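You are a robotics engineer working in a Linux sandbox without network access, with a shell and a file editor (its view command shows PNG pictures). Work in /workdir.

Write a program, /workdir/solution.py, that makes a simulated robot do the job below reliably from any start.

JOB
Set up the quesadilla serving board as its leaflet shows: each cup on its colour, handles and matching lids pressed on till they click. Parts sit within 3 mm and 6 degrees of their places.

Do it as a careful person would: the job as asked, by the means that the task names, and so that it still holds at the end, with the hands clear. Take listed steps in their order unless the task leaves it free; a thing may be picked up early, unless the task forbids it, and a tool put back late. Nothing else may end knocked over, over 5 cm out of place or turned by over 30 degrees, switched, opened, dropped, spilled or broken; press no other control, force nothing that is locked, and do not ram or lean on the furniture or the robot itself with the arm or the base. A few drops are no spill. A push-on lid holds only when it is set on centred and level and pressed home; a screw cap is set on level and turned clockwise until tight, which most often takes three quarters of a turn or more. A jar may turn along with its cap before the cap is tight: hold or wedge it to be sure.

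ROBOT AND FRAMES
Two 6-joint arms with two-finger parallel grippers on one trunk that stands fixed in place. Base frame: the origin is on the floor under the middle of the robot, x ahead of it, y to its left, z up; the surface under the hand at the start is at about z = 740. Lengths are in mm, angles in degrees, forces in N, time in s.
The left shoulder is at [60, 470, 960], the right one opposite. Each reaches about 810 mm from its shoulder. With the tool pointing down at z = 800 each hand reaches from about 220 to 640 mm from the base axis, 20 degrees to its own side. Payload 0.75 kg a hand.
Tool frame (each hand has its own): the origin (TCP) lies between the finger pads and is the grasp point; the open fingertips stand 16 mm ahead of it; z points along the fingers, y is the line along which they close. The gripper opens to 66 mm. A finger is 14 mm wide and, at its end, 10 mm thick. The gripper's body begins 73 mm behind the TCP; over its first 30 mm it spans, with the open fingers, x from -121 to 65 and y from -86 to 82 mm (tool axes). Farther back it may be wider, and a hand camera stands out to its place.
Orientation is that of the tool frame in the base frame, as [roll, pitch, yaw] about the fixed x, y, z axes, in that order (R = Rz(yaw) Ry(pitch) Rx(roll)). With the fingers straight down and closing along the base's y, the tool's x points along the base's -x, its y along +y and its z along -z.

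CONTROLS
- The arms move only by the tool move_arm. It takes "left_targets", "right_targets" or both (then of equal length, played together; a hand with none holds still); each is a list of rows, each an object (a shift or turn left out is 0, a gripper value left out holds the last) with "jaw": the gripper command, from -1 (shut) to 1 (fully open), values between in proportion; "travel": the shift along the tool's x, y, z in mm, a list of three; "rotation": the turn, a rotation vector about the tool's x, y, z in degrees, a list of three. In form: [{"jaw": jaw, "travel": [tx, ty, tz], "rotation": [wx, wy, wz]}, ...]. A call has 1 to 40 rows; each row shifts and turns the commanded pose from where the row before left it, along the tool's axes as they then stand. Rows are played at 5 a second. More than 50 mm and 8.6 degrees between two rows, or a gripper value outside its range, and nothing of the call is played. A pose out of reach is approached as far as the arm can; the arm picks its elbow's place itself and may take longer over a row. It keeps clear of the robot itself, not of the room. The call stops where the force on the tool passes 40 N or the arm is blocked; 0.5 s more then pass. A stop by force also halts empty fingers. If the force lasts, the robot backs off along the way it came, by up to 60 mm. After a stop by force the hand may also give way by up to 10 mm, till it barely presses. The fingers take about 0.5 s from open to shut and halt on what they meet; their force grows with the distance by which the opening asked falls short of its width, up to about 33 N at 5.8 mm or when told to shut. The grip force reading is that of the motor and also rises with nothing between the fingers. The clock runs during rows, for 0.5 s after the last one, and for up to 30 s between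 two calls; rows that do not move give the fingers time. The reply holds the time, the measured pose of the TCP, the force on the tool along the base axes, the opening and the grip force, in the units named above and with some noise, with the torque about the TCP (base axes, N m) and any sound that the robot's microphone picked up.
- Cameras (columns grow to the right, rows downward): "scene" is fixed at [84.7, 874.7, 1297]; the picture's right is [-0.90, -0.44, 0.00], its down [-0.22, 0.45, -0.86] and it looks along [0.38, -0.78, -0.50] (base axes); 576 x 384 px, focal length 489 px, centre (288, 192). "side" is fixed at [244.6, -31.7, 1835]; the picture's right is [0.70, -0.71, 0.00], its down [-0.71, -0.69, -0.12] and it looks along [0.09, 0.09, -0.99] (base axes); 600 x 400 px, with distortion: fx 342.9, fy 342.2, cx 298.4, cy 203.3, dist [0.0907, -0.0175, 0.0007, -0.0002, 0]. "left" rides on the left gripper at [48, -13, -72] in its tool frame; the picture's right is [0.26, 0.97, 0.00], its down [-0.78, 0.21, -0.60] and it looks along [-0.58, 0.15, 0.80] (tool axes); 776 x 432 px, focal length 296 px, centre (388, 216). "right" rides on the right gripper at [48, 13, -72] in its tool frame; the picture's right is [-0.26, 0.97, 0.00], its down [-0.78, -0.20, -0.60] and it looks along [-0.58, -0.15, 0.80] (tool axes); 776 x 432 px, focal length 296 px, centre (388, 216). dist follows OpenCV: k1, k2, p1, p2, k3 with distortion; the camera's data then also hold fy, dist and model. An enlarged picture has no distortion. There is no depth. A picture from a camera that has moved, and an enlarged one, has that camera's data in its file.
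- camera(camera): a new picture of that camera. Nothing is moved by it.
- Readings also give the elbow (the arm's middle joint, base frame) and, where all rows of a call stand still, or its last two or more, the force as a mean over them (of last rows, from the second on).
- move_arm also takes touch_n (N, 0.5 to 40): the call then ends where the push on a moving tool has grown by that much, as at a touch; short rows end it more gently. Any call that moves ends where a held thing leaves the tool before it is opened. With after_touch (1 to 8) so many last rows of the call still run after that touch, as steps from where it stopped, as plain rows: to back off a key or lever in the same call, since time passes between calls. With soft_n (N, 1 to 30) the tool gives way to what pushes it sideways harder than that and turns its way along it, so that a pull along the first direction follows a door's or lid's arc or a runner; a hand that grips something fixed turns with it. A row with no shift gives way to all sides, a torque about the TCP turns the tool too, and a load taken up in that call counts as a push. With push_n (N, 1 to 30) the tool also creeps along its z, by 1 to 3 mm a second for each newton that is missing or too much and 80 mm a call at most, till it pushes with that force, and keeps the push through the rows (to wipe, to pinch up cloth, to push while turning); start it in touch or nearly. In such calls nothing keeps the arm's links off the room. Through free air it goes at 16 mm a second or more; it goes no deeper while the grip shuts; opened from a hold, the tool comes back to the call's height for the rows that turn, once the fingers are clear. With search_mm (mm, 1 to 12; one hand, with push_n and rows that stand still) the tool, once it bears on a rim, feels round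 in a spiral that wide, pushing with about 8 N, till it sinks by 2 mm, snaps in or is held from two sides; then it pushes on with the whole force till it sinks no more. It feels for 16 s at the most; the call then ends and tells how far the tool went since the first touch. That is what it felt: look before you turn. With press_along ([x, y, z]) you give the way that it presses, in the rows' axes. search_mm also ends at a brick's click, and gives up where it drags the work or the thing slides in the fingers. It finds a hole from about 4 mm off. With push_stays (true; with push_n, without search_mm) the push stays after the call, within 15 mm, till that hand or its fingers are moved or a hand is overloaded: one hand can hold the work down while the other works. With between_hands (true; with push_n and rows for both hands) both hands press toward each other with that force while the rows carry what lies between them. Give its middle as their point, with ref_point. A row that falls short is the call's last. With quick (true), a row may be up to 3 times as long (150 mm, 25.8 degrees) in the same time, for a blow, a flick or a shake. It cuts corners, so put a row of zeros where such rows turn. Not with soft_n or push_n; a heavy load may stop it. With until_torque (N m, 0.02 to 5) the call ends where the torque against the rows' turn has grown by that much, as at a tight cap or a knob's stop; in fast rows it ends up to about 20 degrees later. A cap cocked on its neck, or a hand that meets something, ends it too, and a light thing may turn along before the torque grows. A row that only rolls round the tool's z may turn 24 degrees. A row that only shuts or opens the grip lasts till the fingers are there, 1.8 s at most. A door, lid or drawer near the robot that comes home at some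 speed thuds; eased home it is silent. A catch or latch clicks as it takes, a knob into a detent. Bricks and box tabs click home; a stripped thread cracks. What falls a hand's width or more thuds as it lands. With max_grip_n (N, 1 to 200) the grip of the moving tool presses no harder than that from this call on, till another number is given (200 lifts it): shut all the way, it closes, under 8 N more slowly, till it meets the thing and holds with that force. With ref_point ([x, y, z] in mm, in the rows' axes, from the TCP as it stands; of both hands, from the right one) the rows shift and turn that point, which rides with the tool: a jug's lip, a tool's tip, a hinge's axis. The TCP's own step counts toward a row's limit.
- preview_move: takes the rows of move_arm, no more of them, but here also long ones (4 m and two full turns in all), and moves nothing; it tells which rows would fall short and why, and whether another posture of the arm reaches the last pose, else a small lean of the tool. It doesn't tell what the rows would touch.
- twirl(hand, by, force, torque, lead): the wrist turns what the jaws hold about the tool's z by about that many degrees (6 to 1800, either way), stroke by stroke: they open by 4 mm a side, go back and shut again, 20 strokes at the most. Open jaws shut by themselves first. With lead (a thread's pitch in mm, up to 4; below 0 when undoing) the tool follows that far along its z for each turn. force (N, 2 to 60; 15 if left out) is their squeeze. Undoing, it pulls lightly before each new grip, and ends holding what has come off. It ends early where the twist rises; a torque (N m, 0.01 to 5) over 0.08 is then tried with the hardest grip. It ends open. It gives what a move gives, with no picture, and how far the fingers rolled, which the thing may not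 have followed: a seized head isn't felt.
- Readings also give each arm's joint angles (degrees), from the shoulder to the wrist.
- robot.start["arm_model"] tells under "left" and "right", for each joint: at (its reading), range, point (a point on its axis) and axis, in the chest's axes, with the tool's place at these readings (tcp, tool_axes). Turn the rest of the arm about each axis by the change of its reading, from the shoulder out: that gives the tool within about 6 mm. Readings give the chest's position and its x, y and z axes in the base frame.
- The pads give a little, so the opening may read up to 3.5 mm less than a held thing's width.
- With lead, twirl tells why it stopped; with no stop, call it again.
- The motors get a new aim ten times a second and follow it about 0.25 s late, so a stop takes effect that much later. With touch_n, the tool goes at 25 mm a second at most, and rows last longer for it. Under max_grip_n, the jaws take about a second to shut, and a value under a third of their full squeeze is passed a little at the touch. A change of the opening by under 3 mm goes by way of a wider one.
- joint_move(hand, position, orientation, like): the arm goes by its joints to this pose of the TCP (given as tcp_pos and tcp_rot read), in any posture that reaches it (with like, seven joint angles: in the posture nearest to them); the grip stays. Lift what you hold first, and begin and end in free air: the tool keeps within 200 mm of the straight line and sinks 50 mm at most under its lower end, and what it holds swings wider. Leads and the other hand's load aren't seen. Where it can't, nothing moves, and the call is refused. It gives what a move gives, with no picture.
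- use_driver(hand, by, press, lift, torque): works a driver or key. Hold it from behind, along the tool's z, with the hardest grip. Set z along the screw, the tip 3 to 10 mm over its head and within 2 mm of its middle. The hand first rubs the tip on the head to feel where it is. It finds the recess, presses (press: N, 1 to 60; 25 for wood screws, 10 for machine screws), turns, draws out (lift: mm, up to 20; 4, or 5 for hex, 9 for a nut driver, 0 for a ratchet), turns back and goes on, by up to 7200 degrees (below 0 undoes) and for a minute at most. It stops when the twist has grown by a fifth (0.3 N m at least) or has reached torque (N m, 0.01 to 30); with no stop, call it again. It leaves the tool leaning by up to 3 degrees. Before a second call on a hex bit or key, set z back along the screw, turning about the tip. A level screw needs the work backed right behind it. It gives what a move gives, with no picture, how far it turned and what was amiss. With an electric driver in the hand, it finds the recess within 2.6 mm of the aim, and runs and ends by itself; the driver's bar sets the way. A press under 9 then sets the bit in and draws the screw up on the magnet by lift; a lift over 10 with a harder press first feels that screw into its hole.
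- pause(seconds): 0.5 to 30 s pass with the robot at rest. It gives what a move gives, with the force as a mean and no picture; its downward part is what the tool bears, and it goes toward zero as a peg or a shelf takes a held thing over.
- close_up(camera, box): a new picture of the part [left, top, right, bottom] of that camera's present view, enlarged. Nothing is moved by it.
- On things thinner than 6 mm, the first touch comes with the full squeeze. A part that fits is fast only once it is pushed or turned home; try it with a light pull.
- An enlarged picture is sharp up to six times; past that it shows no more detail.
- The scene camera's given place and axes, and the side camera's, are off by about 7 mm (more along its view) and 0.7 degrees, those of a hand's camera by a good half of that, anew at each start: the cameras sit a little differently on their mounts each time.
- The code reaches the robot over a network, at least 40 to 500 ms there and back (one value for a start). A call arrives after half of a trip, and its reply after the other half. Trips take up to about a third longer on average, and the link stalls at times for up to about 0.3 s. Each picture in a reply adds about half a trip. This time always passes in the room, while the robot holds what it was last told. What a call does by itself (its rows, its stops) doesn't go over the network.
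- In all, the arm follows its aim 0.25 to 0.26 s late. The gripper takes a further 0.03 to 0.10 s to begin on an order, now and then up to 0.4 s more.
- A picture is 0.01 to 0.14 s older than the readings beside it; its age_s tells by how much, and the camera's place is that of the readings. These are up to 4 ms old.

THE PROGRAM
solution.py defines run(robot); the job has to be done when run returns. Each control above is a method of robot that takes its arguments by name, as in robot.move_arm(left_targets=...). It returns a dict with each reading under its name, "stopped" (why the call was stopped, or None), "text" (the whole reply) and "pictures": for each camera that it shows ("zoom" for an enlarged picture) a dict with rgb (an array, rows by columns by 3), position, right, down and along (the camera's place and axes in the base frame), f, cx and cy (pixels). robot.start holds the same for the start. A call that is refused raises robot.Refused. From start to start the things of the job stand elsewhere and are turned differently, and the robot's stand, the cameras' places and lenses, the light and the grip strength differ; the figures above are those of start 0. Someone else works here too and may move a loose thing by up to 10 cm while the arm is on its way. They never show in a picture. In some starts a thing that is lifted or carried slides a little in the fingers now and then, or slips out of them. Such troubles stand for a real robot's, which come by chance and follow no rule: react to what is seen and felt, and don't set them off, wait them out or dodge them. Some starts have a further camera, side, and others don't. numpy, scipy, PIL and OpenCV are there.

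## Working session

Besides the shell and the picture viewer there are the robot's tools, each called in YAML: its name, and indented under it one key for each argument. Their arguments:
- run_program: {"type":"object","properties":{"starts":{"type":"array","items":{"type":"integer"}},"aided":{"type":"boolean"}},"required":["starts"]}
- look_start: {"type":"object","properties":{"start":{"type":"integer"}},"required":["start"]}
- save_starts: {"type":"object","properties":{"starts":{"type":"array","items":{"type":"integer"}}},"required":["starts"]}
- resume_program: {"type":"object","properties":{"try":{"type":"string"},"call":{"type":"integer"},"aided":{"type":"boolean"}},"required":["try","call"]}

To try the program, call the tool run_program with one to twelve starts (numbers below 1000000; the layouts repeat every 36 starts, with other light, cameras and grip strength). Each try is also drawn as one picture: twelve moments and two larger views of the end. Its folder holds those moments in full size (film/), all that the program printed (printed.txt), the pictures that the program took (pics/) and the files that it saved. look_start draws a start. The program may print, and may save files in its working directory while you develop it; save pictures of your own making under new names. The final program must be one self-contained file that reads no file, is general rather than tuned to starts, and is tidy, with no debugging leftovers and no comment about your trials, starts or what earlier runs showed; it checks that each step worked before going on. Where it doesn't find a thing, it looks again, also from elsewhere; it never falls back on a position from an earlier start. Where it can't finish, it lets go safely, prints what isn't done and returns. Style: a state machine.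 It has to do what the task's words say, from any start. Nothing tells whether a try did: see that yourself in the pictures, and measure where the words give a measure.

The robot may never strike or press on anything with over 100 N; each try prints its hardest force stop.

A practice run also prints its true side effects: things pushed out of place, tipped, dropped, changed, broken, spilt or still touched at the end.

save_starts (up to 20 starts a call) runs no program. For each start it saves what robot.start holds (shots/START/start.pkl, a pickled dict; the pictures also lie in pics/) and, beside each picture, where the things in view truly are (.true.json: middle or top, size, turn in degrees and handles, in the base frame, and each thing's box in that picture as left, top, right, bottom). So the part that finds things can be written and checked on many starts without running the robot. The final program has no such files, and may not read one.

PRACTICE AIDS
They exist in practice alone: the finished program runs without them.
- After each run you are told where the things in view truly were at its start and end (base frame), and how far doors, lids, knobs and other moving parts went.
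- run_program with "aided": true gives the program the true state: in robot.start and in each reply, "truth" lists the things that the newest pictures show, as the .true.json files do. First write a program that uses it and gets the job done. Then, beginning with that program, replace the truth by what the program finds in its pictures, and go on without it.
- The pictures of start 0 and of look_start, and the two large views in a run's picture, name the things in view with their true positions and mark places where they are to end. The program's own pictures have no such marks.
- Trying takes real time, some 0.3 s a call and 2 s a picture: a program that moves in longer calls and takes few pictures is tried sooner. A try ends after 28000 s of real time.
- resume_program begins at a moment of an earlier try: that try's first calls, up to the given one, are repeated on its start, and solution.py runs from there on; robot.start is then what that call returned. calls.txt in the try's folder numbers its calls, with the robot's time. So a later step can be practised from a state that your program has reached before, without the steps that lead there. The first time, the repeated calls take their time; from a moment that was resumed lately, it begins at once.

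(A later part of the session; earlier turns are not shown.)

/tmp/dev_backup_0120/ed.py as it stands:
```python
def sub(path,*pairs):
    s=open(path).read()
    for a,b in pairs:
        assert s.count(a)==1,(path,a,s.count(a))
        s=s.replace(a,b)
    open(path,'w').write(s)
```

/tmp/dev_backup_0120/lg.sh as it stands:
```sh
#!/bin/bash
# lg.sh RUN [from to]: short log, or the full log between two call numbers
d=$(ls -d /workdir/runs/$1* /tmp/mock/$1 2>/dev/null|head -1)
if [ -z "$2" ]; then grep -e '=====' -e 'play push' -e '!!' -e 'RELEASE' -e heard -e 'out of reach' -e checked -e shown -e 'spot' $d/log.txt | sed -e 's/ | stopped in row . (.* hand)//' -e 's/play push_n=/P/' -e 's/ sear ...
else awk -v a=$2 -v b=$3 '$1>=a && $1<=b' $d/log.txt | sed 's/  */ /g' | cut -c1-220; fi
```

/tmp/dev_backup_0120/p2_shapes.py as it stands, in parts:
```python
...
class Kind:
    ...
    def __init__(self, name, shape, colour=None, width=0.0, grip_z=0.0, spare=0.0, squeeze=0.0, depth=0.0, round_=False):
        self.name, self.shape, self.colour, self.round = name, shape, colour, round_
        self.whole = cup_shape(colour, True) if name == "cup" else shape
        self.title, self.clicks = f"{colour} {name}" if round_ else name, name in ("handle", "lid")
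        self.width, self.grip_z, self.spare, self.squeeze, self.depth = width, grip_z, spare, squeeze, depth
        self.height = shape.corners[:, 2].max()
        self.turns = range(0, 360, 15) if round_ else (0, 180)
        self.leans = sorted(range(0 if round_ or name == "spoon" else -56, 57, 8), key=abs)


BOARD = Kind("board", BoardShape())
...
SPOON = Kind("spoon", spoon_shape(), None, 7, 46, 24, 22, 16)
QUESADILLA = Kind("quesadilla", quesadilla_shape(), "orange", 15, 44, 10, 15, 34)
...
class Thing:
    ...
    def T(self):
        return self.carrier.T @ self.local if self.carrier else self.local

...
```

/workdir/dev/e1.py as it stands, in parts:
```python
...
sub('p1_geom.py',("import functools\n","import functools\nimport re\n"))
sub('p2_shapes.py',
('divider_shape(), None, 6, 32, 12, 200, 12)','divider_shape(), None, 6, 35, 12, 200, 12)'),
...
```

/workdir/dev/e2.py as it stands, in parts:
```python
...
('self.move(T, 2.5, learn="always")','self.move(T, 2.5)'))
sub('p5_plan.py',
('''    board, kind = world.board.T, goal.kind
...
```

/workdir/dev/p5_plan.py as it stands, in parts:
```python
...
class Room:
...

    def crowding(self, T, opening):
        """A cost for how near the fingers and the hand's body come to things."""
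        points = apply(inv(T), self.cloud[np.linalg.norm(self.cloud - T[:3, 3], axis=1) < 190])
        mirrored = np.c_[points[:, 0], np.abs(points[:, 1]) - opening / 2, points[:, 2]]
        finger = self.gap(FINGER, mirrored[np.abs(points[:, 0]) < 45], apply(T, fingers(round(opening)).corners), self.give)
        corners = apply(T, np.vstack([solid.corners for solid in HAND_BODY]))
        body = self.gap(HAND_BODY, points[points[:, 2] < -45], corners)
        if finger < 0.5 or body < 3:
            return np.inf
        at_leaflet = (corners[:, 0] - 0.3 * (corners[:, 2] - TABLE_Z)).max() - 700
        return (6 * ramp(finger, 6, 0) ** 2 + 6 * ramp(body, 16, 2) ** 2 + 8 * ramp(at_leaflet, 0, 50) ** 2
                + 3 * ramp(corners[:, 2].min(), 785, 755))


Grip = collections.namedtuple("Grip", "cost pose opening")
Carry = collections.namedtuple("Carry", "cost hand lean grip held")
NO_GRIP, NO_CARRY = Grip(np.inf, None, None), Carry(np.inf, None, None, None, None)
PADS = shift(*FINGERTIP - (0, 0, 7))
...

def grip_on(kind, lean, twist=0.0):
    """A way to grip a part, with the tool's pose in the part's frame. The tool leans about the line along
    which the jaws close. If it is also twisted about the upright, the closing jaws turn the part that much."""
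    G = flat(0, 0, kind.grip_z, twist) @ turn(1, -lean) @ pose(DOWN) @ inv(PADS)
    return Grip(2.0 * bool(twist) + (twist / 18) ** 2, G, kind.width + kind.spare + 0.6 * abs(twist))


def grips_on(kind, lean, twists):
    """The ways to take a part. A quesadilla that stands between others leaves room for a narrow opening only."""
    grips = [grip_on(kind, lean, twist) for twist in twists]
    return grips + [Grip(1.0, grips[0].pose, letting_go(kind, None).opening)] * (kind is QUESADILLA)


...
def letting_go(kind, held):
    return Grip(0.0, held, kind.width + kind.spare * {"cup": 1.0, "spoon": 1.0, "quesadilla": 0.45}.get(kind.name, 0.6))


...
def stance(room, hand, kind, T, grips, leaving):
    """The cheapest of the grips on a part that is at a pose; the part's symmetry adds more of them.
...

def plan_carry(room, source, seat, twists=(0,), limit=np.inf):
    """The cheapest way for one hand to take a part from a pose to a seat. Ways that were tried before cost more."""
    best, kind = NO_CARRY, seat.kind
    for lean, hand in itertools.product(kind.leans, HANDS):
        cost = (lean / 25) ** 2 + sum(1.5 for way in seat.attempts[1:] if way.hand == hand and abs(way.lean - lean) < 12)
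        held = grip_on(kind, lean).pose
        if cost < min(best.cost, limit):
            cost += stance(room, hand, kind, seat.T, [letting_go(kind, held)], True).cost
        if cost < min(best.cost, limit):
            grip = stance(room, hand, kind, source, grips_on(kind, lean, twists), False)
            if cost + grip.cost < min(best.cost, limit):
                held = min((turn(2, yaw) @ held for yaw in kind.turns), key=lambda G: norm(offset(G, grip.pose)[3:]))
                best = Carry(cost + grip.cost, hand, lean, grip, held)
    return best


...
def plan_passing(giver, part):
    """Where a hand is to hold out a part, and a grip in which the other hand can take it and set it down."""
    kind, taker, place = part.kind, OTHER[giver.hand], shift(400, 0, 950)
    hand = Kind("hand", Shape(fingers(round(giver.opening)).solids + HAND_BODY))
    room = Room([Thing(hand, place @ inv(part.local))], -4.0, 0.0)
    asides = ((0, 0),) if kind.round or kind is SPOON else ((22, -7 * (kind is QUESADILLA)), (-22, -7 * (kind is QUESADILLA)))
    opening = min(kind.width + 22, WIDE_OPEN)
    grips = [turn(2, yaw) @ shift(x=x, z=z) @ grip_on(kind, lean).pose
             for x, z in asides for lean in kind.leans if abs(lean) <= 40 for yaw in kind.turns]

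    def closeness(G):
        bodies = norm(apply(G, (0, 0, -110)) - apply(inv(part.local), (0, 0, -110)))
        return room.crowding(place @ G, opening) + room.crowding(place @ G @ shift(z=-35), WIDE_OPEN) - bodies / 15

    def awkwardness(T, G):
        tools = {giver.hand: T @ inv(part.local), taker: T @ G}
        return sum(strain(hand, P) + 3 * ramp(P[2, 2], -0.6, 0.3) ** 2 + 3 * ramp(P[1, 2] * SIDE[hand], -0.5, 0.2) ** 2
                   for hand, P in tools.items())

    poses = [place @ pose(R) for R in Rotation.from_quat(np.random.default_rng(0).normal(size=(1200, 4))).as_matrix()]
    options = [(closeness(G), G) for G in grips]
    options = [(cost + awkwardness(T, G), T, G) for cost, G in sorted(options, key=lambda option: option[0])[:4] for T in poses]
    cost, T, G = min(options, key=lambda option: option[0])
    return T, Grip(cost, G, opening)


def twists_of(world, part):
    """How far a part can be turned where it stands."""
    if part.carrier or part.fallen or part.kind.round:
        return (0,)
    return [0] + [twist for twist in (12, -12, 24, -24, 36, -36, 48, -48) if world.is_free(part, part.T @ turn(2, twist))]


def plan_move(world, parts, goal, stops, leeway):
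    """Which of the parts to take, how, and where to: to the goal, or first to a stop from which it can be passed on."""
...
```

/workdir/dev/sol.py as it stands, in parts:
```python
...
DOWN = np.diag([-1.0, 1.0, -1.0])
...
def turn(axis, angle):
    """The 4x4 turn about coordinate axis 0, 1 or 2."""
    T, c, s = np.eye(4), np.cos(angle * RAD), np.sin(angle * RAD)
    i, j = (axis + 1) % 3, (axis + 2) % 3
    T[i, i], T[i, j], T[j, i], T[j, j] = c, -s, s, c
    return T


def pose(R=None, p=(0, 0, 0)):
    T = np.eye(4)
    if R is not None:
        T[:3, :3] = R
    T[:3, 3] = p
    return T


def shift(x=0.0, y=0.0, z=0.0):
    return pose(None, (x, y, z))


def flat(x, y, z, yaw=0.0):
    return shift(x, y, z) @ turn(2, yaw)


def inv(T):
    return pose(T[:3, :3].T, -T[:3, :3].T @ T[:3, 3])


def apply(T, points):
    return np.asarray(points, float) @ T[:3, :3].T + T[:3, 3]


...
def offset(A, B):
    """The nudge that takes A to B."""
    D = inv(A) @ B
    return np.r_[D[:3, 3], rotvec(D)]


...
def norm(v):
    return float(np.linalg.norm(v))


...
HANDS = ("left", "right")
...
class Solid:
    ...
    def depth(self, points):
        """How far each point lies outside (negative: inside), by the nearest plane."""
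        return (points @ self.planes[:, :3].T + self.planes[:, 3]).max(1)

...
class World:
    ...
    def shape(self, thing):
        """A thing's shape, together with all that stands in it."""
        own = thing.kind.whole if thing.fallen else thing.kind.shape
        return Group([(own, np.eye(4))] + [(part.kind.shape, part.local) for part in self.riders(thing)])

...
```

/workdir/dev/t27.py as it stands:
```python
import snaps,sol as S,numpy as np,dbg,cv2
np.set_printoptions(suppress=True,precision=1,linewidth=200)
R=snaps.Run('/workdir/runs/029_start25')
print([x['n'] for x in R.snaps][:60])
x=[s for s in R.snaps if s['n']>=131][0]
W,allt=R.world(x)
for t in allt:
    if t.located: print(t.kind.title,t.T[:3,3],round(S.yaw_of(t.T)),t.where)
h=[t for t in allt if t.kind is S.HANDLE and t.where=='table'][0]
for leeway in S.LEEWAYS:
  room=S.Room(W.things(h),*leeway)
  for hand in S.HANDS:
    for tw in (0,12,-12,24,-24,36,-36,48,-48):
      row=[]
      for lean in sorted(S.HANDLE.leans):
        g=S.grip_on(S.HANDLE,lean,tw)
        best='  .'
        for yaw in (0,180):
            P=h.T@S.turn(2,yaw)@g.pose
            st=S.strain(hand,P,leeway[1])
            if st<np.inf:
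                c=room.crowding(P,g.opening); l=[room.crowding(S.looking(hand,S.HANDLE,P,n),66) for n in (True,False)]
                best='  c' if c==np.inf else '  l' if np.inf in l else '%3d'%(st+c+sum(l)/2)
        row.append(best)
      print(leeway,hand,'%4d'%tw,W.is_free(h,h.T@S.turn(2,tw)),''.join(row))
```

View /workdir/runs/030_start25/pics/000_side.png

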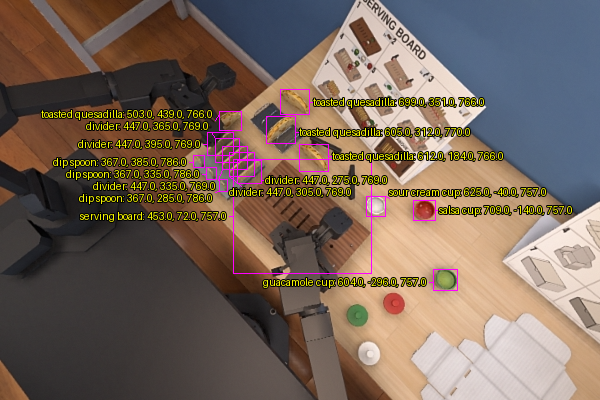

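```bash
cd /workdir/dev; sed -i "s/^h=\[t for t in allt.*/h=[t for t in allt if t.kind is S.HANDLE and t.where=='table'][0]; h.put(S.flat(633,47,740,43))/" t27.py; python t27.py | tail -54; sed -n 1,140p p1_geom.py
```

```text
(0.0, 0.0) left    0 True   .  .  .  .  .  .  .  .  .  .  .  .  .  .  .
(0.0, 0.0) left   12 True   .  .  .  .  .  .  .  .  .  .  .  .  .  .  .
(0.0, 0.0) left  -12 True   .  .  .  .  .  .  .  .  .  .  .  .  .  .  .
(0.0, 0.0) left   24 True   .  .  .  .  .  .  .  .  .  .  .  .  .  .  .
(0.0, 0.0) left  -24 True   .  .  .  .  .  .  .  .  .  .  .  .  .  .  .
(0.0, 0.0) left   36 True   .  .  .  .  .  .  .  .  .  .  .  .  .  .  .
(0.0, 0.0) left  -36 True   .  .  .  .  .  .  .  .  .  .  .  .  .  .  .
(0.0, 0.0) left   48 True   .  .  .  .  .  .  .  .  .  .  .  .  .  .  .
(0.0, 0.0) left  -48 True   .  .  .  .  .  .  .  .  .  .  .  .  .  .  .
(0.0, 0.0) right    0 True   .  .  .  .  .  .  .  .  .  .  .  .  .  .  .
(0.0, 0.0) right   12 True   .  .  .  .  .  .  .  .  .  .  .  .  .  .  .
(0.0, 0.0) right  -12 True   .  .  .  .  .  .  .  .  .  .  .  .  .  .  .
(0.0, 0.0) right   24 True   .  .  .  .  .  .  .  .  .  .  .  .  .  .  .
(0.0, 0.0) right  -24 True   .  .  .  .  .  .  .  .  .  .  .  .  .  .  .
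(0.0, 0.0) right   36 True   .  .  .  .  .  .  .  .  .  .  .  .  .  .  .
(0.0, 0.0) right  -36 True   .  .  .  .  .  .  .  .  .  .  .  .  .  .  .
(0.0, 0.0) right   48 True   .  .  .  .  .  .  .  .  .  .  .  .  .  .  .
(0.0, 0.0) right  -48 True   .  .  .  .  .  .  .  .  .  .  .  .  .  .  .
(3.0, 0.0) left    0 True   .  .  .  .  .  .  .  .  .  .  .  .  .  .  .
(3.0, 0.0) left   12 True   .  .  .  .  .  .  .  .  .  .  .  .  .  .  .
(3.0, 0.0) left  -12 True   .  .  .  .  .  .  .  .  .  .  .  .  .  .  .
(3.0, 0.0) left   24 True   .  .  .  .  .  .  .  .  .  .  .  .  .  .  .
(3.0, 0.0) left  -24 True   .  .  .  .  .  .  .  .  .  .  .  .  .  .  .
(3.0, 0.0) left   36 True   .  .  .  .  .  .  .  .  .  .  .  .  .  .  .
(3.0, 0.0) left  -36 True   .  .  .  .  .  .  .  .  .  .  .  .  .  .  .
(3.0, 0.0) left   48 True   .  .  .  .  .  .  .  .  .  .  .  .  .  .  .
(3.0, 0.0) left  -48 True   .  .  .  .  .  .  .  .  .  .  .  .  .  .  .
(3.0, 0.0) right    0 True   .  .  .  .  .  .  .  .  .  .  .  .  .  .  .
(3.0, 0.0) right   12 True   .  .  .  .  .  .  .  .  .  .  .  .  .  .  .
(3.0, 0.0) right  -12 True   .  .  .  .  .  .  .  .  .  .  .  .  .  .  .
(3.0, 0.0) right   24 True   .  .  .  .  .  .  .  .  .  .  .  .  .  .  .
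(3.0, 0.0) right  -24 True   .  .  .  .  .  .  .  .  .  .  .  .  .  .  .
(3.0, 0.0) right   36 True   .  .  .  .  .  .  .  .  .  .  .  .  .  .  .
(3.0, 0.0) right  -36 True   .  .  .  .  .  .  .  .  .  .  .  .  .  .  .
(3.0, 0.0) right   48 True   .  .  .  .  .  .  .  .  .  .  .  .  .  .  .
(3.0, 0.0) right  -48 True   .  .  .  .  .  .  .  .  .  .  .  .  .  .  .
(3.0, 2.5) left    0 True   .  .  .  .  .  .  .  .  .  .  .  .  .  .  .
(3.0, 2.5) left   12 True   .  .  .  .  .  .  .  .  .  .  .  .  .  .  .
(3.0, 2.5) left  -12 True   .  .  .  .  .  .  .  .  .  .  .  .  .  .  .
(3.0, 2.5) left   24 True   .  .  .  .  .  .  .  .  .  .  .  .  .  .  .
(3.0, 2.5) left  -24 True   .  .  .  .  .  .  .  .  .  .  .  .  .  .  .
(3.0, 2.5) left   36 True   .  .  .  .  .  .  .  .  .  .  .  .  .  .  .
(3.0, 2.5) left  -36 True   .  .  .  .  .  .  .  .  .  .  .  .  .  .  .
(3.0, 2.5) left   48 True   .  .  .  .  .  .  .  .  .  .  .  .  .  .  .
(3.0, 2.5) left  -48 True   c  .  .  .  .  .  .  .  .  .  .  .  .  .  c
(3.0, 2.5) right    0 True   .  .  .  .  .  .  .  .  .  .  .  .  .  .  .
(3.0, 2.5) right   12 True   .  .  .  .  .  .  .  .  .  .  .  .  .  .  .
(3.0, 2.5) right  -12 True   .  .  .  .  .  .  .  .  .  .  .  .  .  .  .
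(3.0, 2.5) right   24 True   .  .  .  .  .  .  .  .  .  .  .  .  .  .  .
(3.0, 2.5) right  -24 True   .  .  .  .  .  .  .  .  .  .  .  .  .  .  .
(3.0, 2.5) right   36 True   .  .  .  .  .  .  .  .  .  .  .  .  .  .  .
(3.0, 2.5) right  -36 True   .  .  .  .  .  .  .  .  .  .  .  .  .  .  .
(3.0, 2.5) right   48 True   .  .  .  .  .  .  .  .  .  .  .  .  .  .  .
(3.0, 2.5) right  -48 True   .  .  .  .  .  .  .  .  .  .  .  .  .  .  .
import collections
import enum
import functools
import itertools
import re

import cv2
import numpy as np
from scipy.optimize import least_squares
from scipy.spatial import ConvexHull
from scipy.spatial.transform import Rotation

# ---------------------------------------------------------------- geometry (mm, degrees)

RAD = np.pi / 180
GRAIN = 0.75
UP = np.array([0.0, 0.0, 1.0])
DOWN = np.diag([-1.0, 1.0, -1.0])


def rot(vector):
    return Rotation.from_rotvec(np.asarray(vector, float) * RAD).as_matrix()


def rotvec(R):
    return Rotation.from_matrix(R[..., :3, :3]).as_rotvec() / RAD


def turn(axis, angle):
    """The 4x4 turn about coordinate axis 0, 1 or 2."""
    T, c, s = np.eye(4), np.cos(angle * RAD), np.sin(angle * RAD)
    i, j = (axis + 1) % 3, (axis + 2) % 3
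    T[i, i], T[i, j], T[j, i], T[j, j] = c, -s, s, c
    return T


def pose(R=None, p=(0, 0, 0)):
    T = np.eye(4)
    if R is not None:
        T[:3, :3] = R
    T[:3, 3] = p
    return T


def shift(x=0.0, y=0.0, z=0.0):
    return pose(None, (x, y, z))


def flat(x, y, z, yaw=0.0):
    return shift(x, y, z) @ turn(2, yaw)


def inv(T):
    return pose(T[:3, :3].T, -T[:3, :3].T @ T[:3, 3])


def apply(T, points):
    return np.asarray(points, float) @ T[:3, :3].T + T[:3, 3]


def nudge(T, d):
    """T shifted by d[:3] and turned by d[3:], both in its own axes."""
    return T @ pose(rot(d[3:]), d[:3])


def offset(A, B):
    """The nudge that takes A to B."""
    D = inv(A) @ B
    return np.r_[D[:3, 3], rotvec(D)]


def yaw_of(T):
    return np.arctan2(T[1, 0], T[0, 0]) / RAD


def lean_of(T):
    return np.arccos(np.clip(T[2, 2], -1, 1)) / RAD


def norm(v):
    return float(np.linalg.norm(v))


def apart(A, B):
    return norm((A - B)[:2, 3])


def unit(v):
    return v / (np.linalg.norm(v, axis=-1, keepdims=True) + 1e-12)


# ---------------------------------------------------------------- arm kinematics

HANDS = ("left", "right")
SIDE, OTHER = {"left": 1, "right": -1}, {"left": "right", "right": "left"}
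SHOULDER = {hand: np.array([60.0, 470.0 * SIDE[hand], 960.0]) for hand in HANDS}
UPPER_ARM, FOREARM, HAND_LENGTH = 305.85, 300.0, 199.7
REACH = 597.0


def forward(hand, q):
    T = pose(None, SHOULDER[hand]) @ turn(2, q[0]) @ turn(1, q[1]) @ shift(UPPER_ARM)
    T = T @ turn(1, q[2]) @ shift(FOREARM) @ turn(0, q[3]) @ turn(1, q[4]) @ turn(0, q[5])
    return T @ shift(HAND_LENGTH) @ turn(1, 90)


def wrist(hand, T):
    """The wrist's centre, seen from the shoulder."""
    return T[..., :3, 3] - HAND_LENGTH * T[..., :3, 2] - SHOULDER[hand]


def inverse(hand, T):
    w = wrist(hand, T)
    cos = np.clip((w @ w - UPPER_ARM ** 2 - FOREARM ** 2) / (2 * UPPER_ARM * FOREARM), -1, 1)
    elbow = np.arccos(cos)
    pitch = -np.arctan2(w[2], norm(w[:2])) - np.arctan2(FOREARM * np.sin(elbow), UPPER_ARM + FOREARM * cos)
    q = np.array([np.arctan2(w[1], w[0]), pitch, elbow]) / RAD
    M = (turn(2, q[0]) @ turn(1, q[1] + q[2])).T @ pose(T[:3, :3]) @ turn(1, -90)
    rest = [np.arctan2(M[1, 0], -M[2, 0]), np.arccos(np.clip(M[0, 0], -1, 1)), np.arctan2(M[0, 1], M[0, 2])]
    return np.r_[q, np.array(rest) / RAD]


def nominal_mount(hand):
    """The hand camera's frame (right, down, along) in the tool frame, before calibration."""
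    s = SIDE[hand]
    U, _, V = np.linalg.svd([[0.256 * s, -0.7757, -0.5768], [0.9667, 0.2054 * s, 0.1528 * s], [0, -0.5966, 0.8024]])
    return pose(U @ V, (48.2, -12.8 * s, -72.6))


# ---------------------------------------------------------------- shapes

class Solid:
    """A convex piece: its corners, its planes, and samples along its edges."""

    def __init__(self, points, step=2.0, drawn=True):
        points = np.asarray(points, float)
        hull = ConvexHull(points)
        self.corners = points[hull.vertices]
        self.planes = np.unique(hull.equations.round(4), axis=0)
        self.centre = (self.corners.min(0) + self.corners.max(0)) / 2
```

```bash
cd /workdir/dev; sed -n 140,215p p1_geom.py; grep -n "twists_of\|plan_carry\|plan_move\|grips_on\|grip_on" *.py | grep -v "^sol.py\|^p5_"; bash lg.sh 029_start25 | grep -n -i "quesadilla" | tail -12 | cut -c1-170
```

```text
        self.centre = (self.corners.min(0) + self.corners.max(0)) / 2
        self.radius = np.linalg.norm(self.corners - self.centre, axis=1).max()
        rows = []
        for i, facet in enumerate(hull.simplices if drawn else []):
            for k, j in enumerate(hull.neighbors[i]):
                n1, n2 = hull.equations[i, :3], hull.equations[j, :3]
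                if j > i and n1 @ n2 < 0.9995:
                    a, b = points[np.delete(facet, k)]
                    count = max(1, round(norm(b - a) / step))
                    rows += [np.r_[a + (b - a) * (m + 0.5) / count, unit(b - a), n1, n2, norm(b - a) / count / step]
                             for m in range(count)]
        self.edges = np.array(rows).reshape(-1, 13)
        self.struts = points[np.vstack([hull.simplices[:, :2], hull.simplices[:, 1:], hull.simplices[:, ::2]])]

    def depth(self, points):
        """How far each point lies outside (negative: inside), by the nearest plane."""
        return (points @ self.planes[:, :3].T + self.planes[:, 3]).max(1)

    def hides(self, eye, points, margin):
        """Which points are hidden from the eye by this piece, grown by the margin."""
        rays = points - eye
        along = np.clip(rays @ (self.centre - eye) / (rays * rays).sum(1), 0, 1)
        near = np.linalg.norm(eye + along[:, None] * rays - self.centre, axis=1) < self.radius + margin + 1
        if near.any():
            start = self.planes[:, :3] @ eye + self.planes[:, 3] - margin
            slope = rays[near] @ self.planes[:, :3].T
            t = -start / np.where(np.abs(slope) < 1e-9, 1e-9, slope)
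            enter = np.where(slope < 0, t, 0).max(1)
            near[near] = enter < np.where(slope >= 0, t, 1).min(1).clip(None, 1)
        return near


def box(x0, x1, y0, y1, z0, z1):
    return np.array([(x, y, z) for x in (x0, x1) for y in (y0, y1) for z in (z0, z1)], float)


def ring(radius, count):
    a = np.arange(count) * 2 * np.pi / count
    return np.c_[radius * np.cos(a), radius * np.sin(a), 0 * a]


def lathe(profile, sides=32, x=0.0, y=0.0):
    a = np.arange(sides) * 2 * np.pi / sides
    grow = 2 / (1 + np.cos(np.pi / sides))
    return np.vstack([np.c_[x + r * grow * np.cos(a), y + r * grow * np.sin(a), z + 0 * a] for r, z in profile])


def slab(outline, thickness):
    """An outline in the x-z plane, thickened along y."""
    return np.array([(x, y, z) for x, z in outline for y in (-thickness / 2, thickness / 2)], float)


def loop(points, step, contrast=(0, 0, 0), weight=1.0, trim=0.0):
    """Marks along a closed outline on a level face: place, tangent, inward way, contrast, weight."""
    points, rows = np.asarray(points, float), []
    for a, b in zip(points, np.roll(points, -1, 0)):
        length, t = norm(b - a), unit(b - a)
        count = max(1, round((length - 2 * trim) / step))
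        rows += [np.r_[a + t * (trim + (length - 2 * trim) * (m + 0.5) / count), t, np.cross(UP, t), contrast, weight]
                 for m in range(count)]
    return np.array(rows)


def circle(x, y, z, r, step, contrast=(0, 0, 0), weight=1.0):
    sides = max(8, round(2 * np.pi * r / step))
    a = np.arange(sides) * 2 * np.pi / sides
    r = r / np.cos(np.pi / sides)
    return loop(np.c_[x + r * np.cos(a), y + r * np.sin(a), z + 0 * a], 1e3, contrast, weight)


class Shape:
    """Convex pieces with drawn marks on them. The contrast of an edge is the way in which the
    colour features change when going inward across it; all zero if that isn't known."""

    def __init__(self, solids, marks=(), contrast=(0, 0, 0), crease=0.5):
        self.solids, self.contrasts, self.crease = solids, np.broadcast_to(contrast, (len(solids), 3)), crease
e2.py:14:('part.T, board @ goal.local, twists_of','part.T, goal.T, twists_of'),
e2.py:16:('part.T, board @ stop.local, twists_of','part.T, stop.T, twists_of'))
p7_job.py:242:            self.part, self.carry, self.seat = plan_move(world, parts, goal, self.stops(goal), leeway)
t12.py:16:            c=plan_carry(room,flat(x,y,740),seat); out.append('%4.1f/%s'%(c.cost,c.lean))
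t19.py:12:    held=grip_on(SPOON,lean).pose
t19.py:13:    a=stance(room,hand,SPOON,seat.T,[letting_go(SPOON,held)],True); b=stance(room,hand,SPOON,part.T,grips_on(SPOON,lean,(0,)),False)
t25.py:18:        P,c,seat=S.plan_move(W,[part],goal,J.stops(goal),lee)
t27.py:16:        g=S.grip_on(S.HANDLE,lean,tw)
t4.py:9:    for h in HANDS: print('src',p.T[:2,3],h,' '.join('%4.1f'%stance(room,h,SPOON,p.T,[grip_on(SPOON,l)],False).cost for l in range(-56,57,8)))
t4.py:12:    for h in HANDS: print('dst',s.T[:2,3],h,' '.join('%4.1f'%stance(room,h,SPOON,s.T,[letting_go(SPOON,grip_on(SPOON,l).pose)],True).cost for l in range(-56,57,8)))
124:810 spot quesadilla 
125:818 spot_fallen quesadilla 0.69[582.8 180.8 750.6] lean 84 0.67[582.6 180.6 751.4] lean 82 0.58[583.2 181.5 753.7] lean 78 TRUE []
126:818 !! CHOOSE: no way found to bring a quesadilla to its place
127:832 spot_fallen quesadilla 0.68[582.2 180.7 748.9] lean 86 0.66[582.0 180.8 750.1] lean 84 0.66[582.1 180.7 750.0] lean 84 TRUE []
128:832 !! CHOOSE: no way found to bring a quesadilla to its place
129:843 spot_fallen quesadilla 0.66[582.0 180.5 750.1] lean 84 0.66[582.0 180.5 750.1] lean 84 0.65[582.0 180.5 750.3] lean 84 TRUE []
130:843 !! CHOOSE: no way found to bring a quesadilla to its place
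131:854 spot_fallen quesadilla 0.67[582.0 180.6 750.1] lean 84 0.67[582.0 180.6 750.1] lean 84 0.67[582.0 180.6 750.0] lean 84 TRUE []
135:862 checked quesadilla [-0.8 0.1 -0.0 0.2 0.0 -0.1] ok 
136:862 checked quesadilla [ 0.4 0.4 -0.1 -0.0 -0.0 0.6] ok 
137:862 checked quesadilla [ 1.1 -0.3 -0.3 -0.2 0.0 0.6] ok 
139:862 !! Not done: a quesadilla is not in its place.
```

```bash
cd /workdir/dev; sed -n 215,262p p1_geom.py; cat t25.py; cat tworld.py; cat cs.py; ls /tmp/ds /tmp/fds | head -80 | tr '\n' ' '
```

```text
        self.solids, self.contrasts, self.crease = solids, np.broadcast_to(contrast, (len(solids), 3)), crease
        self.marks = np.vstack(marks) if len(marks) else np.zeros((0, 13))
        self.corners = np.vstack([s.corners for s in solids])
        self.middle = (self.corners.min(0) + self.corners.max(0)) / 2

    def skin(self):
        """Points on the surface, about 3 mm apart along the edges."""
        points = np.vstack([np.linspace(a, b, 2 + int(norm(b - a) / 3)) for s in self.solids for a, b in s.struts])
        return points[np.unique(np.floor(points / 3), axis=0, return_index=True)[1]]

    def hull(self):
        """Some of the corners, which span nearly as much as all of them."""
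        ways = unit(np.random.default_rng(0).normal(size=(150, 3)))
        corners = self.corners[np.unique((ways @ self.corners.T).argmax(1))]
        return corners[np.unique(np.round(corners / 7), axis=0, return_index=True)[1]]

    def hides(self, eye, points, margin):
        hidden = np.zeros(len(points), bool)
        for solid in self.solids:
            hidden |= solid.hides(eye, points, margin)
        return hidden

    def seen_marks(self, eye):
        marks = self.marks[self.marks[:, 2] < eye[2]]
        return marks[~self.hides(eye, marks[:, :3], -0.3)]

    def outline(self, eye):
        """All edge samples that can be seen from the eye, in the form of marks."""
        found = [self.seen_marks(eye)]
        for solid, contrast in zip(self.solids, self.contrasts):
            E = solid.edges
            front1, front2 = (((eye - E[:, :3]) * E[:, k:k + 3]).sum(1) > 0 for k in (6, 9))
            rim = front1 != front2
            keep = rim | (front1 & front2 & ((E[:, 6:9] * E[:, 9:12]).sum(1) < 0.6) & (self.crease > 0))
            E, rim = E[keep], rim[keep]
            seen, backed = np.ones(len(E), bool), np.zeros(len(E), bool)
            beyond = E[:, :3] + 100 * unit(E[:, :3] - eye)
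            for other in self.solids:
                if other is not solid and len(E):
                    seen &= ~other.hides(eye, E[:, :3], 0.2)
                    backed |= other.hides(eye, beyond, 0.0)
            free = rim & ~backed
            marks = np.c_[E[:, :6], -(E[:, 6:9] + E[:, 9:12]), free[:, None] * contrast,
                          E[:, 12] * np.where(free, 1.0, self.crease)]
            found.append(marks[seen & (marks[:, 12] > 0)])
        return np.vstack(found)
import fl,sys,os,time,numpy as np,cv2,sol as S,snaps,multiprocessing as mp,types,pickle
cv2.setNumThreads(1); np.set_printoptions(suppress=True,precision=0,linewidth=200)
N={'salsa cup':'red cup','sour cream cup':'white cup','guacamole cup':'green cup','toasted quesadilla':'quesadilla'}
def one(n):
    T,V,W,allt=fl.load(n); t=T[0]; p=np.array(t['centre']); k=snaps.KINDS[N[t['name']]]; part=next((x for x in W.missing() if x.kind is k),None)
    if part is None: part=S.Thing(k); W.parts.append(part)
    f='/tmp/fds_pose_%s.pkl'%n
    if not os.path.exists(f):
        q=p+np.random.default_rng(1).uniform(-25,25,3)
        ok=W.find_fallen(V,S.Plan(q[0]-130,q[0]+130,q[1]-130,q[1]+130,3.),part); pickle.dump((ok,part.local,part.fallen),open(f,'wb'))
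    ok,part.local,part.fallen=pickle.load(open(f,'rb')); part.carrier=None
    if not ok: print(n,'not found'); return
    J=S.Job.__new__(S.Job); J.world=W; J.seats=[S.Seat(kind,local,W.board,kind.depth,i) for i,step in enumerate(S.LEAFLET_STEPS) for kind,local in step]
    W.clearings=lambda kind:[]
    goal=next(s for s in J.seats if s.kind is k and W.is_free(part,s.T,W.board))
    out='%s %s at %s lean %.0f fallen %s'%(n,k.title,part.T[:3,3],S.lean_of(part.T),part.fallen); t0=time.time()
    for i,lee in enumerate(S.LEEWAYS):
        P,c,seat=S.plan_move(W,[part],goal,J.stops(goal),lee)
        if P: out+=' | lee %d direct %s cost %.1f lean %d %s'%(i,c.hand,c.cost,c.lean,'' if seat is goal else 'RELAY'); break
        if part.fallen:
            c=S.plan_rescue(S.Room(W.things(part),*lee),part)
            if c.hand:
                G=part.T@c.grip.pose; out+=' | lee %d rescue %s cost %.1f tool z %s close %s %.0fs'%(i,c.hand,c.cost,(100*G[:3,2]),100*G[:3,1],time.time()-t0); t0=time.time()
                giver=types.SimpleNamespace(hand=c.hand,opening=S.RESCUES[k.name][2]); part.local=S.inv(c.held)
                place,g=S.plan_passing(giver,part)
                A=place@c.held; B=place@g.pose
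                out+=' | pass cost %.1f giver z %s q %s taker z %s q %s'%(g.cost,100*A[:3,2],S.inverse(c.hand,A),100*B[:3,2],S.inverse(S.OTHER[c.hand],B)); break
    else: out+=' | NO WAY'
    print(out,'%.0fs'%(time.time()-t0),flush=True)
if __name__=='__main__':
    mp.Pool(2).map(one,sys.argv[1:] or sorted(os.listdir('/tmp/fds')),1)
import sys,time; sys.path.insert(0,'/workdir/dev')
from sol import *; import data, sol as S
np.set_printoptions(suppress=True,precision=1,linewidth=200)
def world(s):
    T=data.truth(s); b=[t for t in T if 'board' in t['name']][0]; W=World()
    W.board.put(flat(*b['centre'][:2],764,b['yaw']))
    d=np.array([t['centre'][:2]+[t['yaw']] for t in T if t['name']=='divider']).mean(0)
    W.rack.put(flat(d[0],d[1],740,d[2]))
    def put(kind,T): next(p for p in W.parts if p.kind is kind and p.local is None).put(T)
    for t in T:
        if t['name']=='toasted quesadilla': put(QUESADILLA,flat(*t['centre'][:2],t['foot_top_z'][0],t['yaw']+90))
        for n,c in (('salsa','red'),('sour','white'),('guac','green')):
            if t['name'].startswith(n): put(CUPS[c],flat(*t['centre'][:2],740))
    return W
class R: start={'text':''}|{h+k:v for h in HANDS for k,v in (('_opening',66),('_tcp_rot',[180,0,180]),('_tcp_pos',np.array([400,0,1000.])))}
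if __name__=='__main__':
  for s in map(int,sys.argv[1:]):
    J=Job(R); J.world=W=world(s); [setattr(x,"carrier",W.board) for x in J.seats]; t=time.time(); out=[]
    W.missing=lambda:[]
    while True:
        due=[x for x in J.seats if not x.part and x.tries<TRIES]
        if not due: break
        if not any(p.kind is due[0].kind and p.local is not None and p not in [x.part for x in J.seats] for p in W.parts):
            p=next(p for p in W.parts if p.kind is due[0].kind and p.local is None); p.put(W.board.T@due[0].local,W.board); due[0].part=p; continue
        try: J.choose()
        except Trouble as e: out.append(J.goal.kind.name[0]+'--'); J.goal.tries=99; continue
        c=J.carry; k=J.part.kind; A=J.part.T@c.grip.pose
        J.arm=J.arms[c.hand]; J.arm.load=J.part; J.part.carrier=J.arm; J.part.local=inv(c.held); g=J.delivery(J.seat); J.arm.load=None
        B=J.seat.T@g.pose
        a,b=(drawn_in(c.hand,shift(z=100)@P,-4) for P in (A,B)); way=swing(c.hand,a,b,30)
        tilt=max(lean_of(P@inv(c.held)) for P in way)
        out.append('%s%s%d/%.0f%s%s%s'%(k.name[0].upper(),c.hand[0],180-lean_of(c.held),c.cost,'t%.0f'%((c.grip.opening-k.width-k.spare)/.6) if c.grip.opening>k.width+k.spare else '','>' if J.seat is not J.goal else '','~%d'%tilt if tilt>1 else ''))
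        J.part.put(J.seat.T,J.seat.carrier)
        if J.seat is J.goal: J.seat.part=J.part
    print(s,W.board.T[:2,3],' '.join(out),'%.0fs'%(time.time()-t),flush=True)
import glob,pickle,numpy as np,sol as S,cv2,rec,snaps
def load(p):
    D=pickle.load(open(p,'rb')); C={}
    for h in S.HANDS: C[h]=S.Calibration(h); C[h].values,C[h].mount=D['cal'][h]
    V=[]
    for h,pic in D['pics']:
        pic=rec.unpack({'pictures':{h:pic}})['pictures'][h]; v=C[h].view(pic,S.fingers(66)); v.hand=h; v.rgb=pic['rgb']; V.append(v)
    return D,V
if __name__=='__main__':
  rows=[]
  for r,p in enumerate(sorted(glob.glob('/tmp/ds/*'))):
    D,V=load(p); bl=[(snaps.KINDS[n].shape,T) for n,T in D['things']]; tb={h:[] for h in S.HANDS}
    for v in V:
        F=v.smooth(0.8); plan=S.Plan(280,720,-520,480,6.0); laid,free=plan.lay(v,F,740); top=plan.lay(v,v.rgb.max(2).astype('f4'),740)[0][free>0]; s=laid[free>0]
        if len(s)<100: continue
        k=(s[:,2]>0.09)&(np.abs(s[:,1]-0.13)<0.14)&(s[:,0]>0.8*np.percentile(s[:,0],85))
        if k.sum()<60: continue
        table=np.median(s[k],0); clip=(top[k]>250).mean(); tb[v.hand].append(np.r_[table,clip])
        for i,(n,T) in enumerate(D['things']):
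            if 'cup' in n: pts={n+' fill':S.ring(10,8)+(0,0,24),n+' rim':S.ring(24,12)+(0,0,33.6)}
            elif 'lid' in n: pts={n:S.ring(17,12)+(0,0,8.9)}
            elif n=='rack': pts={n:S.patch(-60,60,-65,-50,10)+(0,0,18.1)}
            elif n=='handle': pts={n:S.bar(0,30,1)+(0,0,38.2)}
            else: pts={n:S.apply(S.inv(T),S.filling(v,T,.6))}
            for name,P in pts.items():
                P=S.apply(T,P); P=P[v.sees(P,bl[:i]+bl[i+1:])] if len(P) else P
                ray=v.eye-T[:3,3]
                if len(P)>3 and ray[2]/S.norm(ray)>.72: rows.append((name,r,v.hand,table,clip,np.median(v.sample(v.project(P)[None],0.8)[0],0)))
    print(p[-11:],*['%s %s'%(h[0],np.percentile(tb[h],[10,50,90],axis=0)[:,1:].T.round(2).tolist()) for h in S.HANDS])
  pickle.dump(rows,open('/tmp/rows.pkl','wb'))
/tmp/ds: 019_start15 019_start3 020_start0 020_start11 020_start15 020_start16 020_start17 020_start7 020_start8 021_start10 021_start11 021_start12 021_start18 021_start19 021_start8 022_start36 022_start37 022_start38 022_start39 022_start40 022_start41 022_start42 022_start43 023_start44 023_start45 023_start46 023_start48 023_start49 023_start50 023_start51 023_start52 024_start80 024_start81 024_start82 024_start83 024_start84 024_start85 024_start86 024_start87 024_start88 024_start89 024_start90 024_start91  /tmp/fds: 44_279 44_336 44_371 44_601 44_734 45_271 45_418 45_645 45_717 46_837 46_871 46_905 48_349 48_381 48_436 49_1074 49_1128 49_316 49_370 49_402 50_339 50_448 50_586 50_618 50_659 50_700 50_763 52_293 52_325 
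```

```bash
cd /workdir/dev; cp -r /workdir/dev /tmp/dev_backup_0200; cat > e.py <<'EOF'
from ed import sub
sub('p5_plan.py',
('''    def crowding(self, T, opening):''','''    def admits(self, shape, T):
        points = apply(inv(T), self.cloud[np.linalg.norm(self.cloud - T[:3, 3], axis=1) < 100])
        return min(solid.depth(points).min(initial=99.0) for solid in shape.solids) > 5 - self.give

    def crowding(self, T, opening):'''),
('''def grip_on(kind, lean, twist=0.0):
    """A way to grip a part, with the tool's pose in the part's frame. The tool leans about the line along
    which the jaws close. If it is also twisted about the upright, the closing jaws turn the part that much."""
    G = flat(0, 0, kind.grip_z, twist) @ turn(1, -lean) @ pose(DOWN) @ inv(PADS)
    return Grip(2.0 * bool(twist) + (twist / 18) ** 2, G, kind.width + kind.spare + 0.6 * abs(twist))


def grips_on(kind, lean, twists):
    """The ways to take a part. A quesadilla that stands between others leaves room for a narrow opening only."""
    grips = [grip_on(kind, lean, twist) for twist in twists]
    return grips + [Grip(1.0, grips[0].pose, letting_go(kind, None).opening)] * (kind is QUESADILLA)
''','''def grip_on(kind, lean, aside=0.0, twist=0.0):
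    """A way to grip a part so far aside of its middle, with the tool's pose in the part's frame. The tool leans about
    the line along which the jaws close. If it is also twisted about the upright, the closing jaws turn the part that much."""
    height = kind.grip_z - 0.3 * abs(aside) * (kind is QUESADILLA)
    G = flat(aside, 0, height, twist) @ turn(1, -lean) @ pose(DOWN) @ inv(PADS)
    return Grip(2.0 * bool(twist) + (twist / 18) ** 2, G, kind.width + kind.spare + 0.6 * abs(twist))
'''),
('''def plan_carry(room, source, seat, twists=(0,), limit=np.inf):
    """The cheapest way for one hand to take a part from a pose to a seat. Ways that were tried before cost more."""
    best, kind = NO_CARRY, seat.kind
    for lean, hand in itertools.product(kind.leans, HANDS):
        cost = (lean / 25) ** 2 + sum(1.5 for way in seat.attempts[1:] if way.hand == hand and abs(way.lean - lean) < 12)
        held = grip_on(kind, lean).pose
        if cost < min(best.cost, limit):
            cost += stance(room, hand, kind, seat.T, [letting_go(kind, held)], True).cost
        if cost < min(best.cost, limit):
            grip = stance(room, hand, kind, source, grips_on(kind, lean, twists), False)
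            if cost + grip.cost < min(best.cost, limit):
                held = min((turn(2, yaw) @ held for yaw in kind.turns), key=lambda G: norm(offset(G, grip.pose)[3:]))
                best = Carry(cost + grip.cost, hand, lean, grip, held)
    return best
''','''class Source:
    """A part that is to be taken. If it stands free on the table, the jaws may turn it as far as it has room."""

    def __init__(self, room, part):
        self.room, self.kind, self.T = room, part.kind, part.T
        self.turnable = not (part.carrier or part.fallen or part.kind.round)
        self.grip, self.twists = functools.lru_cache(None)(self.grip), functools.lru_cache(None)(self.twists)

    def twists(self, aside):
        def has_room(twist):
            return self.turnable and self.room.admits(self.kind.shape, self.T @ flat(aside, 0, 0, twist) @ shift(-aside))

        return [0] + [twist for step in (12, -12) for twist in itertools.takewhile(has_room, range(step, 5 * step, step))]

    def grip(self, hand, lean, aside):
        """The cheapest grip of a sort. A quesadilla that stands between others leaves room for a narrow opening only."""
        grips = [grip_on(self.kind, lean, aside, twist) for twist in self.twists(aside)]
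        grips += [Grip(1.0, grips[0].pose, letting_go(self.kind, None).opening)] * (self.kind is QUESADILLA)
        return stance(self.room, hand, self.kind, self.T, grips, False)


def plan_carry(source, seat, limit, asides=(0,)):
    """The cheapest way for one hand to take a part to a seat. Ways that were tried before cost more."""
    best, kind = NO_CARRY, seat.kind
    for aside, lean, hand in itertools.product(asides, kind.leans, HANDS):
        cost = (lean / 25) ** 2 + (4 + abs(aside) / 18) * bool(aside)
        cost += sum(1.5 for way in seat.attempts[1:] if way.hand == hand and abs(way.lean - lean) < 12)
        held = grip_on(kind, lean, aside).pose
        if cost < limit:
            cost += stance(source.room, hand, kind, seat.T, [letting_go(kind, held)], True).cost
        if cost < limit:
            grip = source.grip(hand, lean, aside)
            if cost + grip.cost < limit:
                held = min((turn(2, yaw) @ held for yaw in kind.turns), key=lambda G: norm(offset(G, grip.pose)[3:]))
                best = Carry(cost + grip.cost, hand, lean, grip, held)
                limit = best.cost
    return best
'''),
('''    asides = ((0, 0),) if kind.round or kind is SPOON else ((22, -7 * (kind is QUESADILLA)), (-22, -7 * (kind is QUESADILLA)))
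''','''    asides = (0,) if kind.round or kind is SPOON else (22, -22)
'''),
('''    grips = [turn(2, yaw) @ shift(x=x, z=z) @ grip_on(kind, lean).pose
             for x, z in asides for lean in kind.leans if abs(lean) <= 40 for yaw in kind.turns]
''','''    grips = [turn(2, yaw) @ grip_on(kind, lean, aside).pose
             for aside in asides for lean in kind.leans if abs(lean) <= 40 for yaw in kind.turns]
'''))
s=open('p5_plan.py').read()
s=s[:s.index('def twists_of')]+'''def plan_move(sources, goal, stops):
    """Which of the parts to take, how, and where to: to the goal, or first to a stop from which it can be passed on."""
    best, cost, detour = (None, None, None), np.inf, 3 if goal.kind is SPOON else 5
    for part, source in sources.items():
        carry = plan_carry(source, goal, cost)
        if carry.hand:
            best, cost = (part, carry, goal), carry.cost
    for part, source in sources.items():
        for stop in stops if cost == np.inf or cost > detour + 4 and part.carrier is not goal.carrier else ():
            onward = plan_carry(Source(source.room, stop), goal, cost - detour)
            if onward.hand:
                carry = plan_carry(source, stop, cost - detour - onward.cost, part.kind.asides)
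                if carry.hand:
                    best, cost = (part, carry, stop), carry.cost + onward.cost + detour
    return best
'''
open('p5_plan.py','w').write(s)
sub('p2_shapes.py',('''key=abs)
''','''key=abs)
        self.asides = {"handle": (0, 18, -18, 36, -36), "quesadilla": (0, 22, -22)}.get(name, (0,))
'''))
EOF
python e.py; grep -n "def choose" -A32 p7_job.py | head -5
```

```text
200:    def choose(self):
201-        """Decides which part goes where next, and by which hand."""
202-        world = self.world
203-        if not world.missing():
204-            self.hints = []
```

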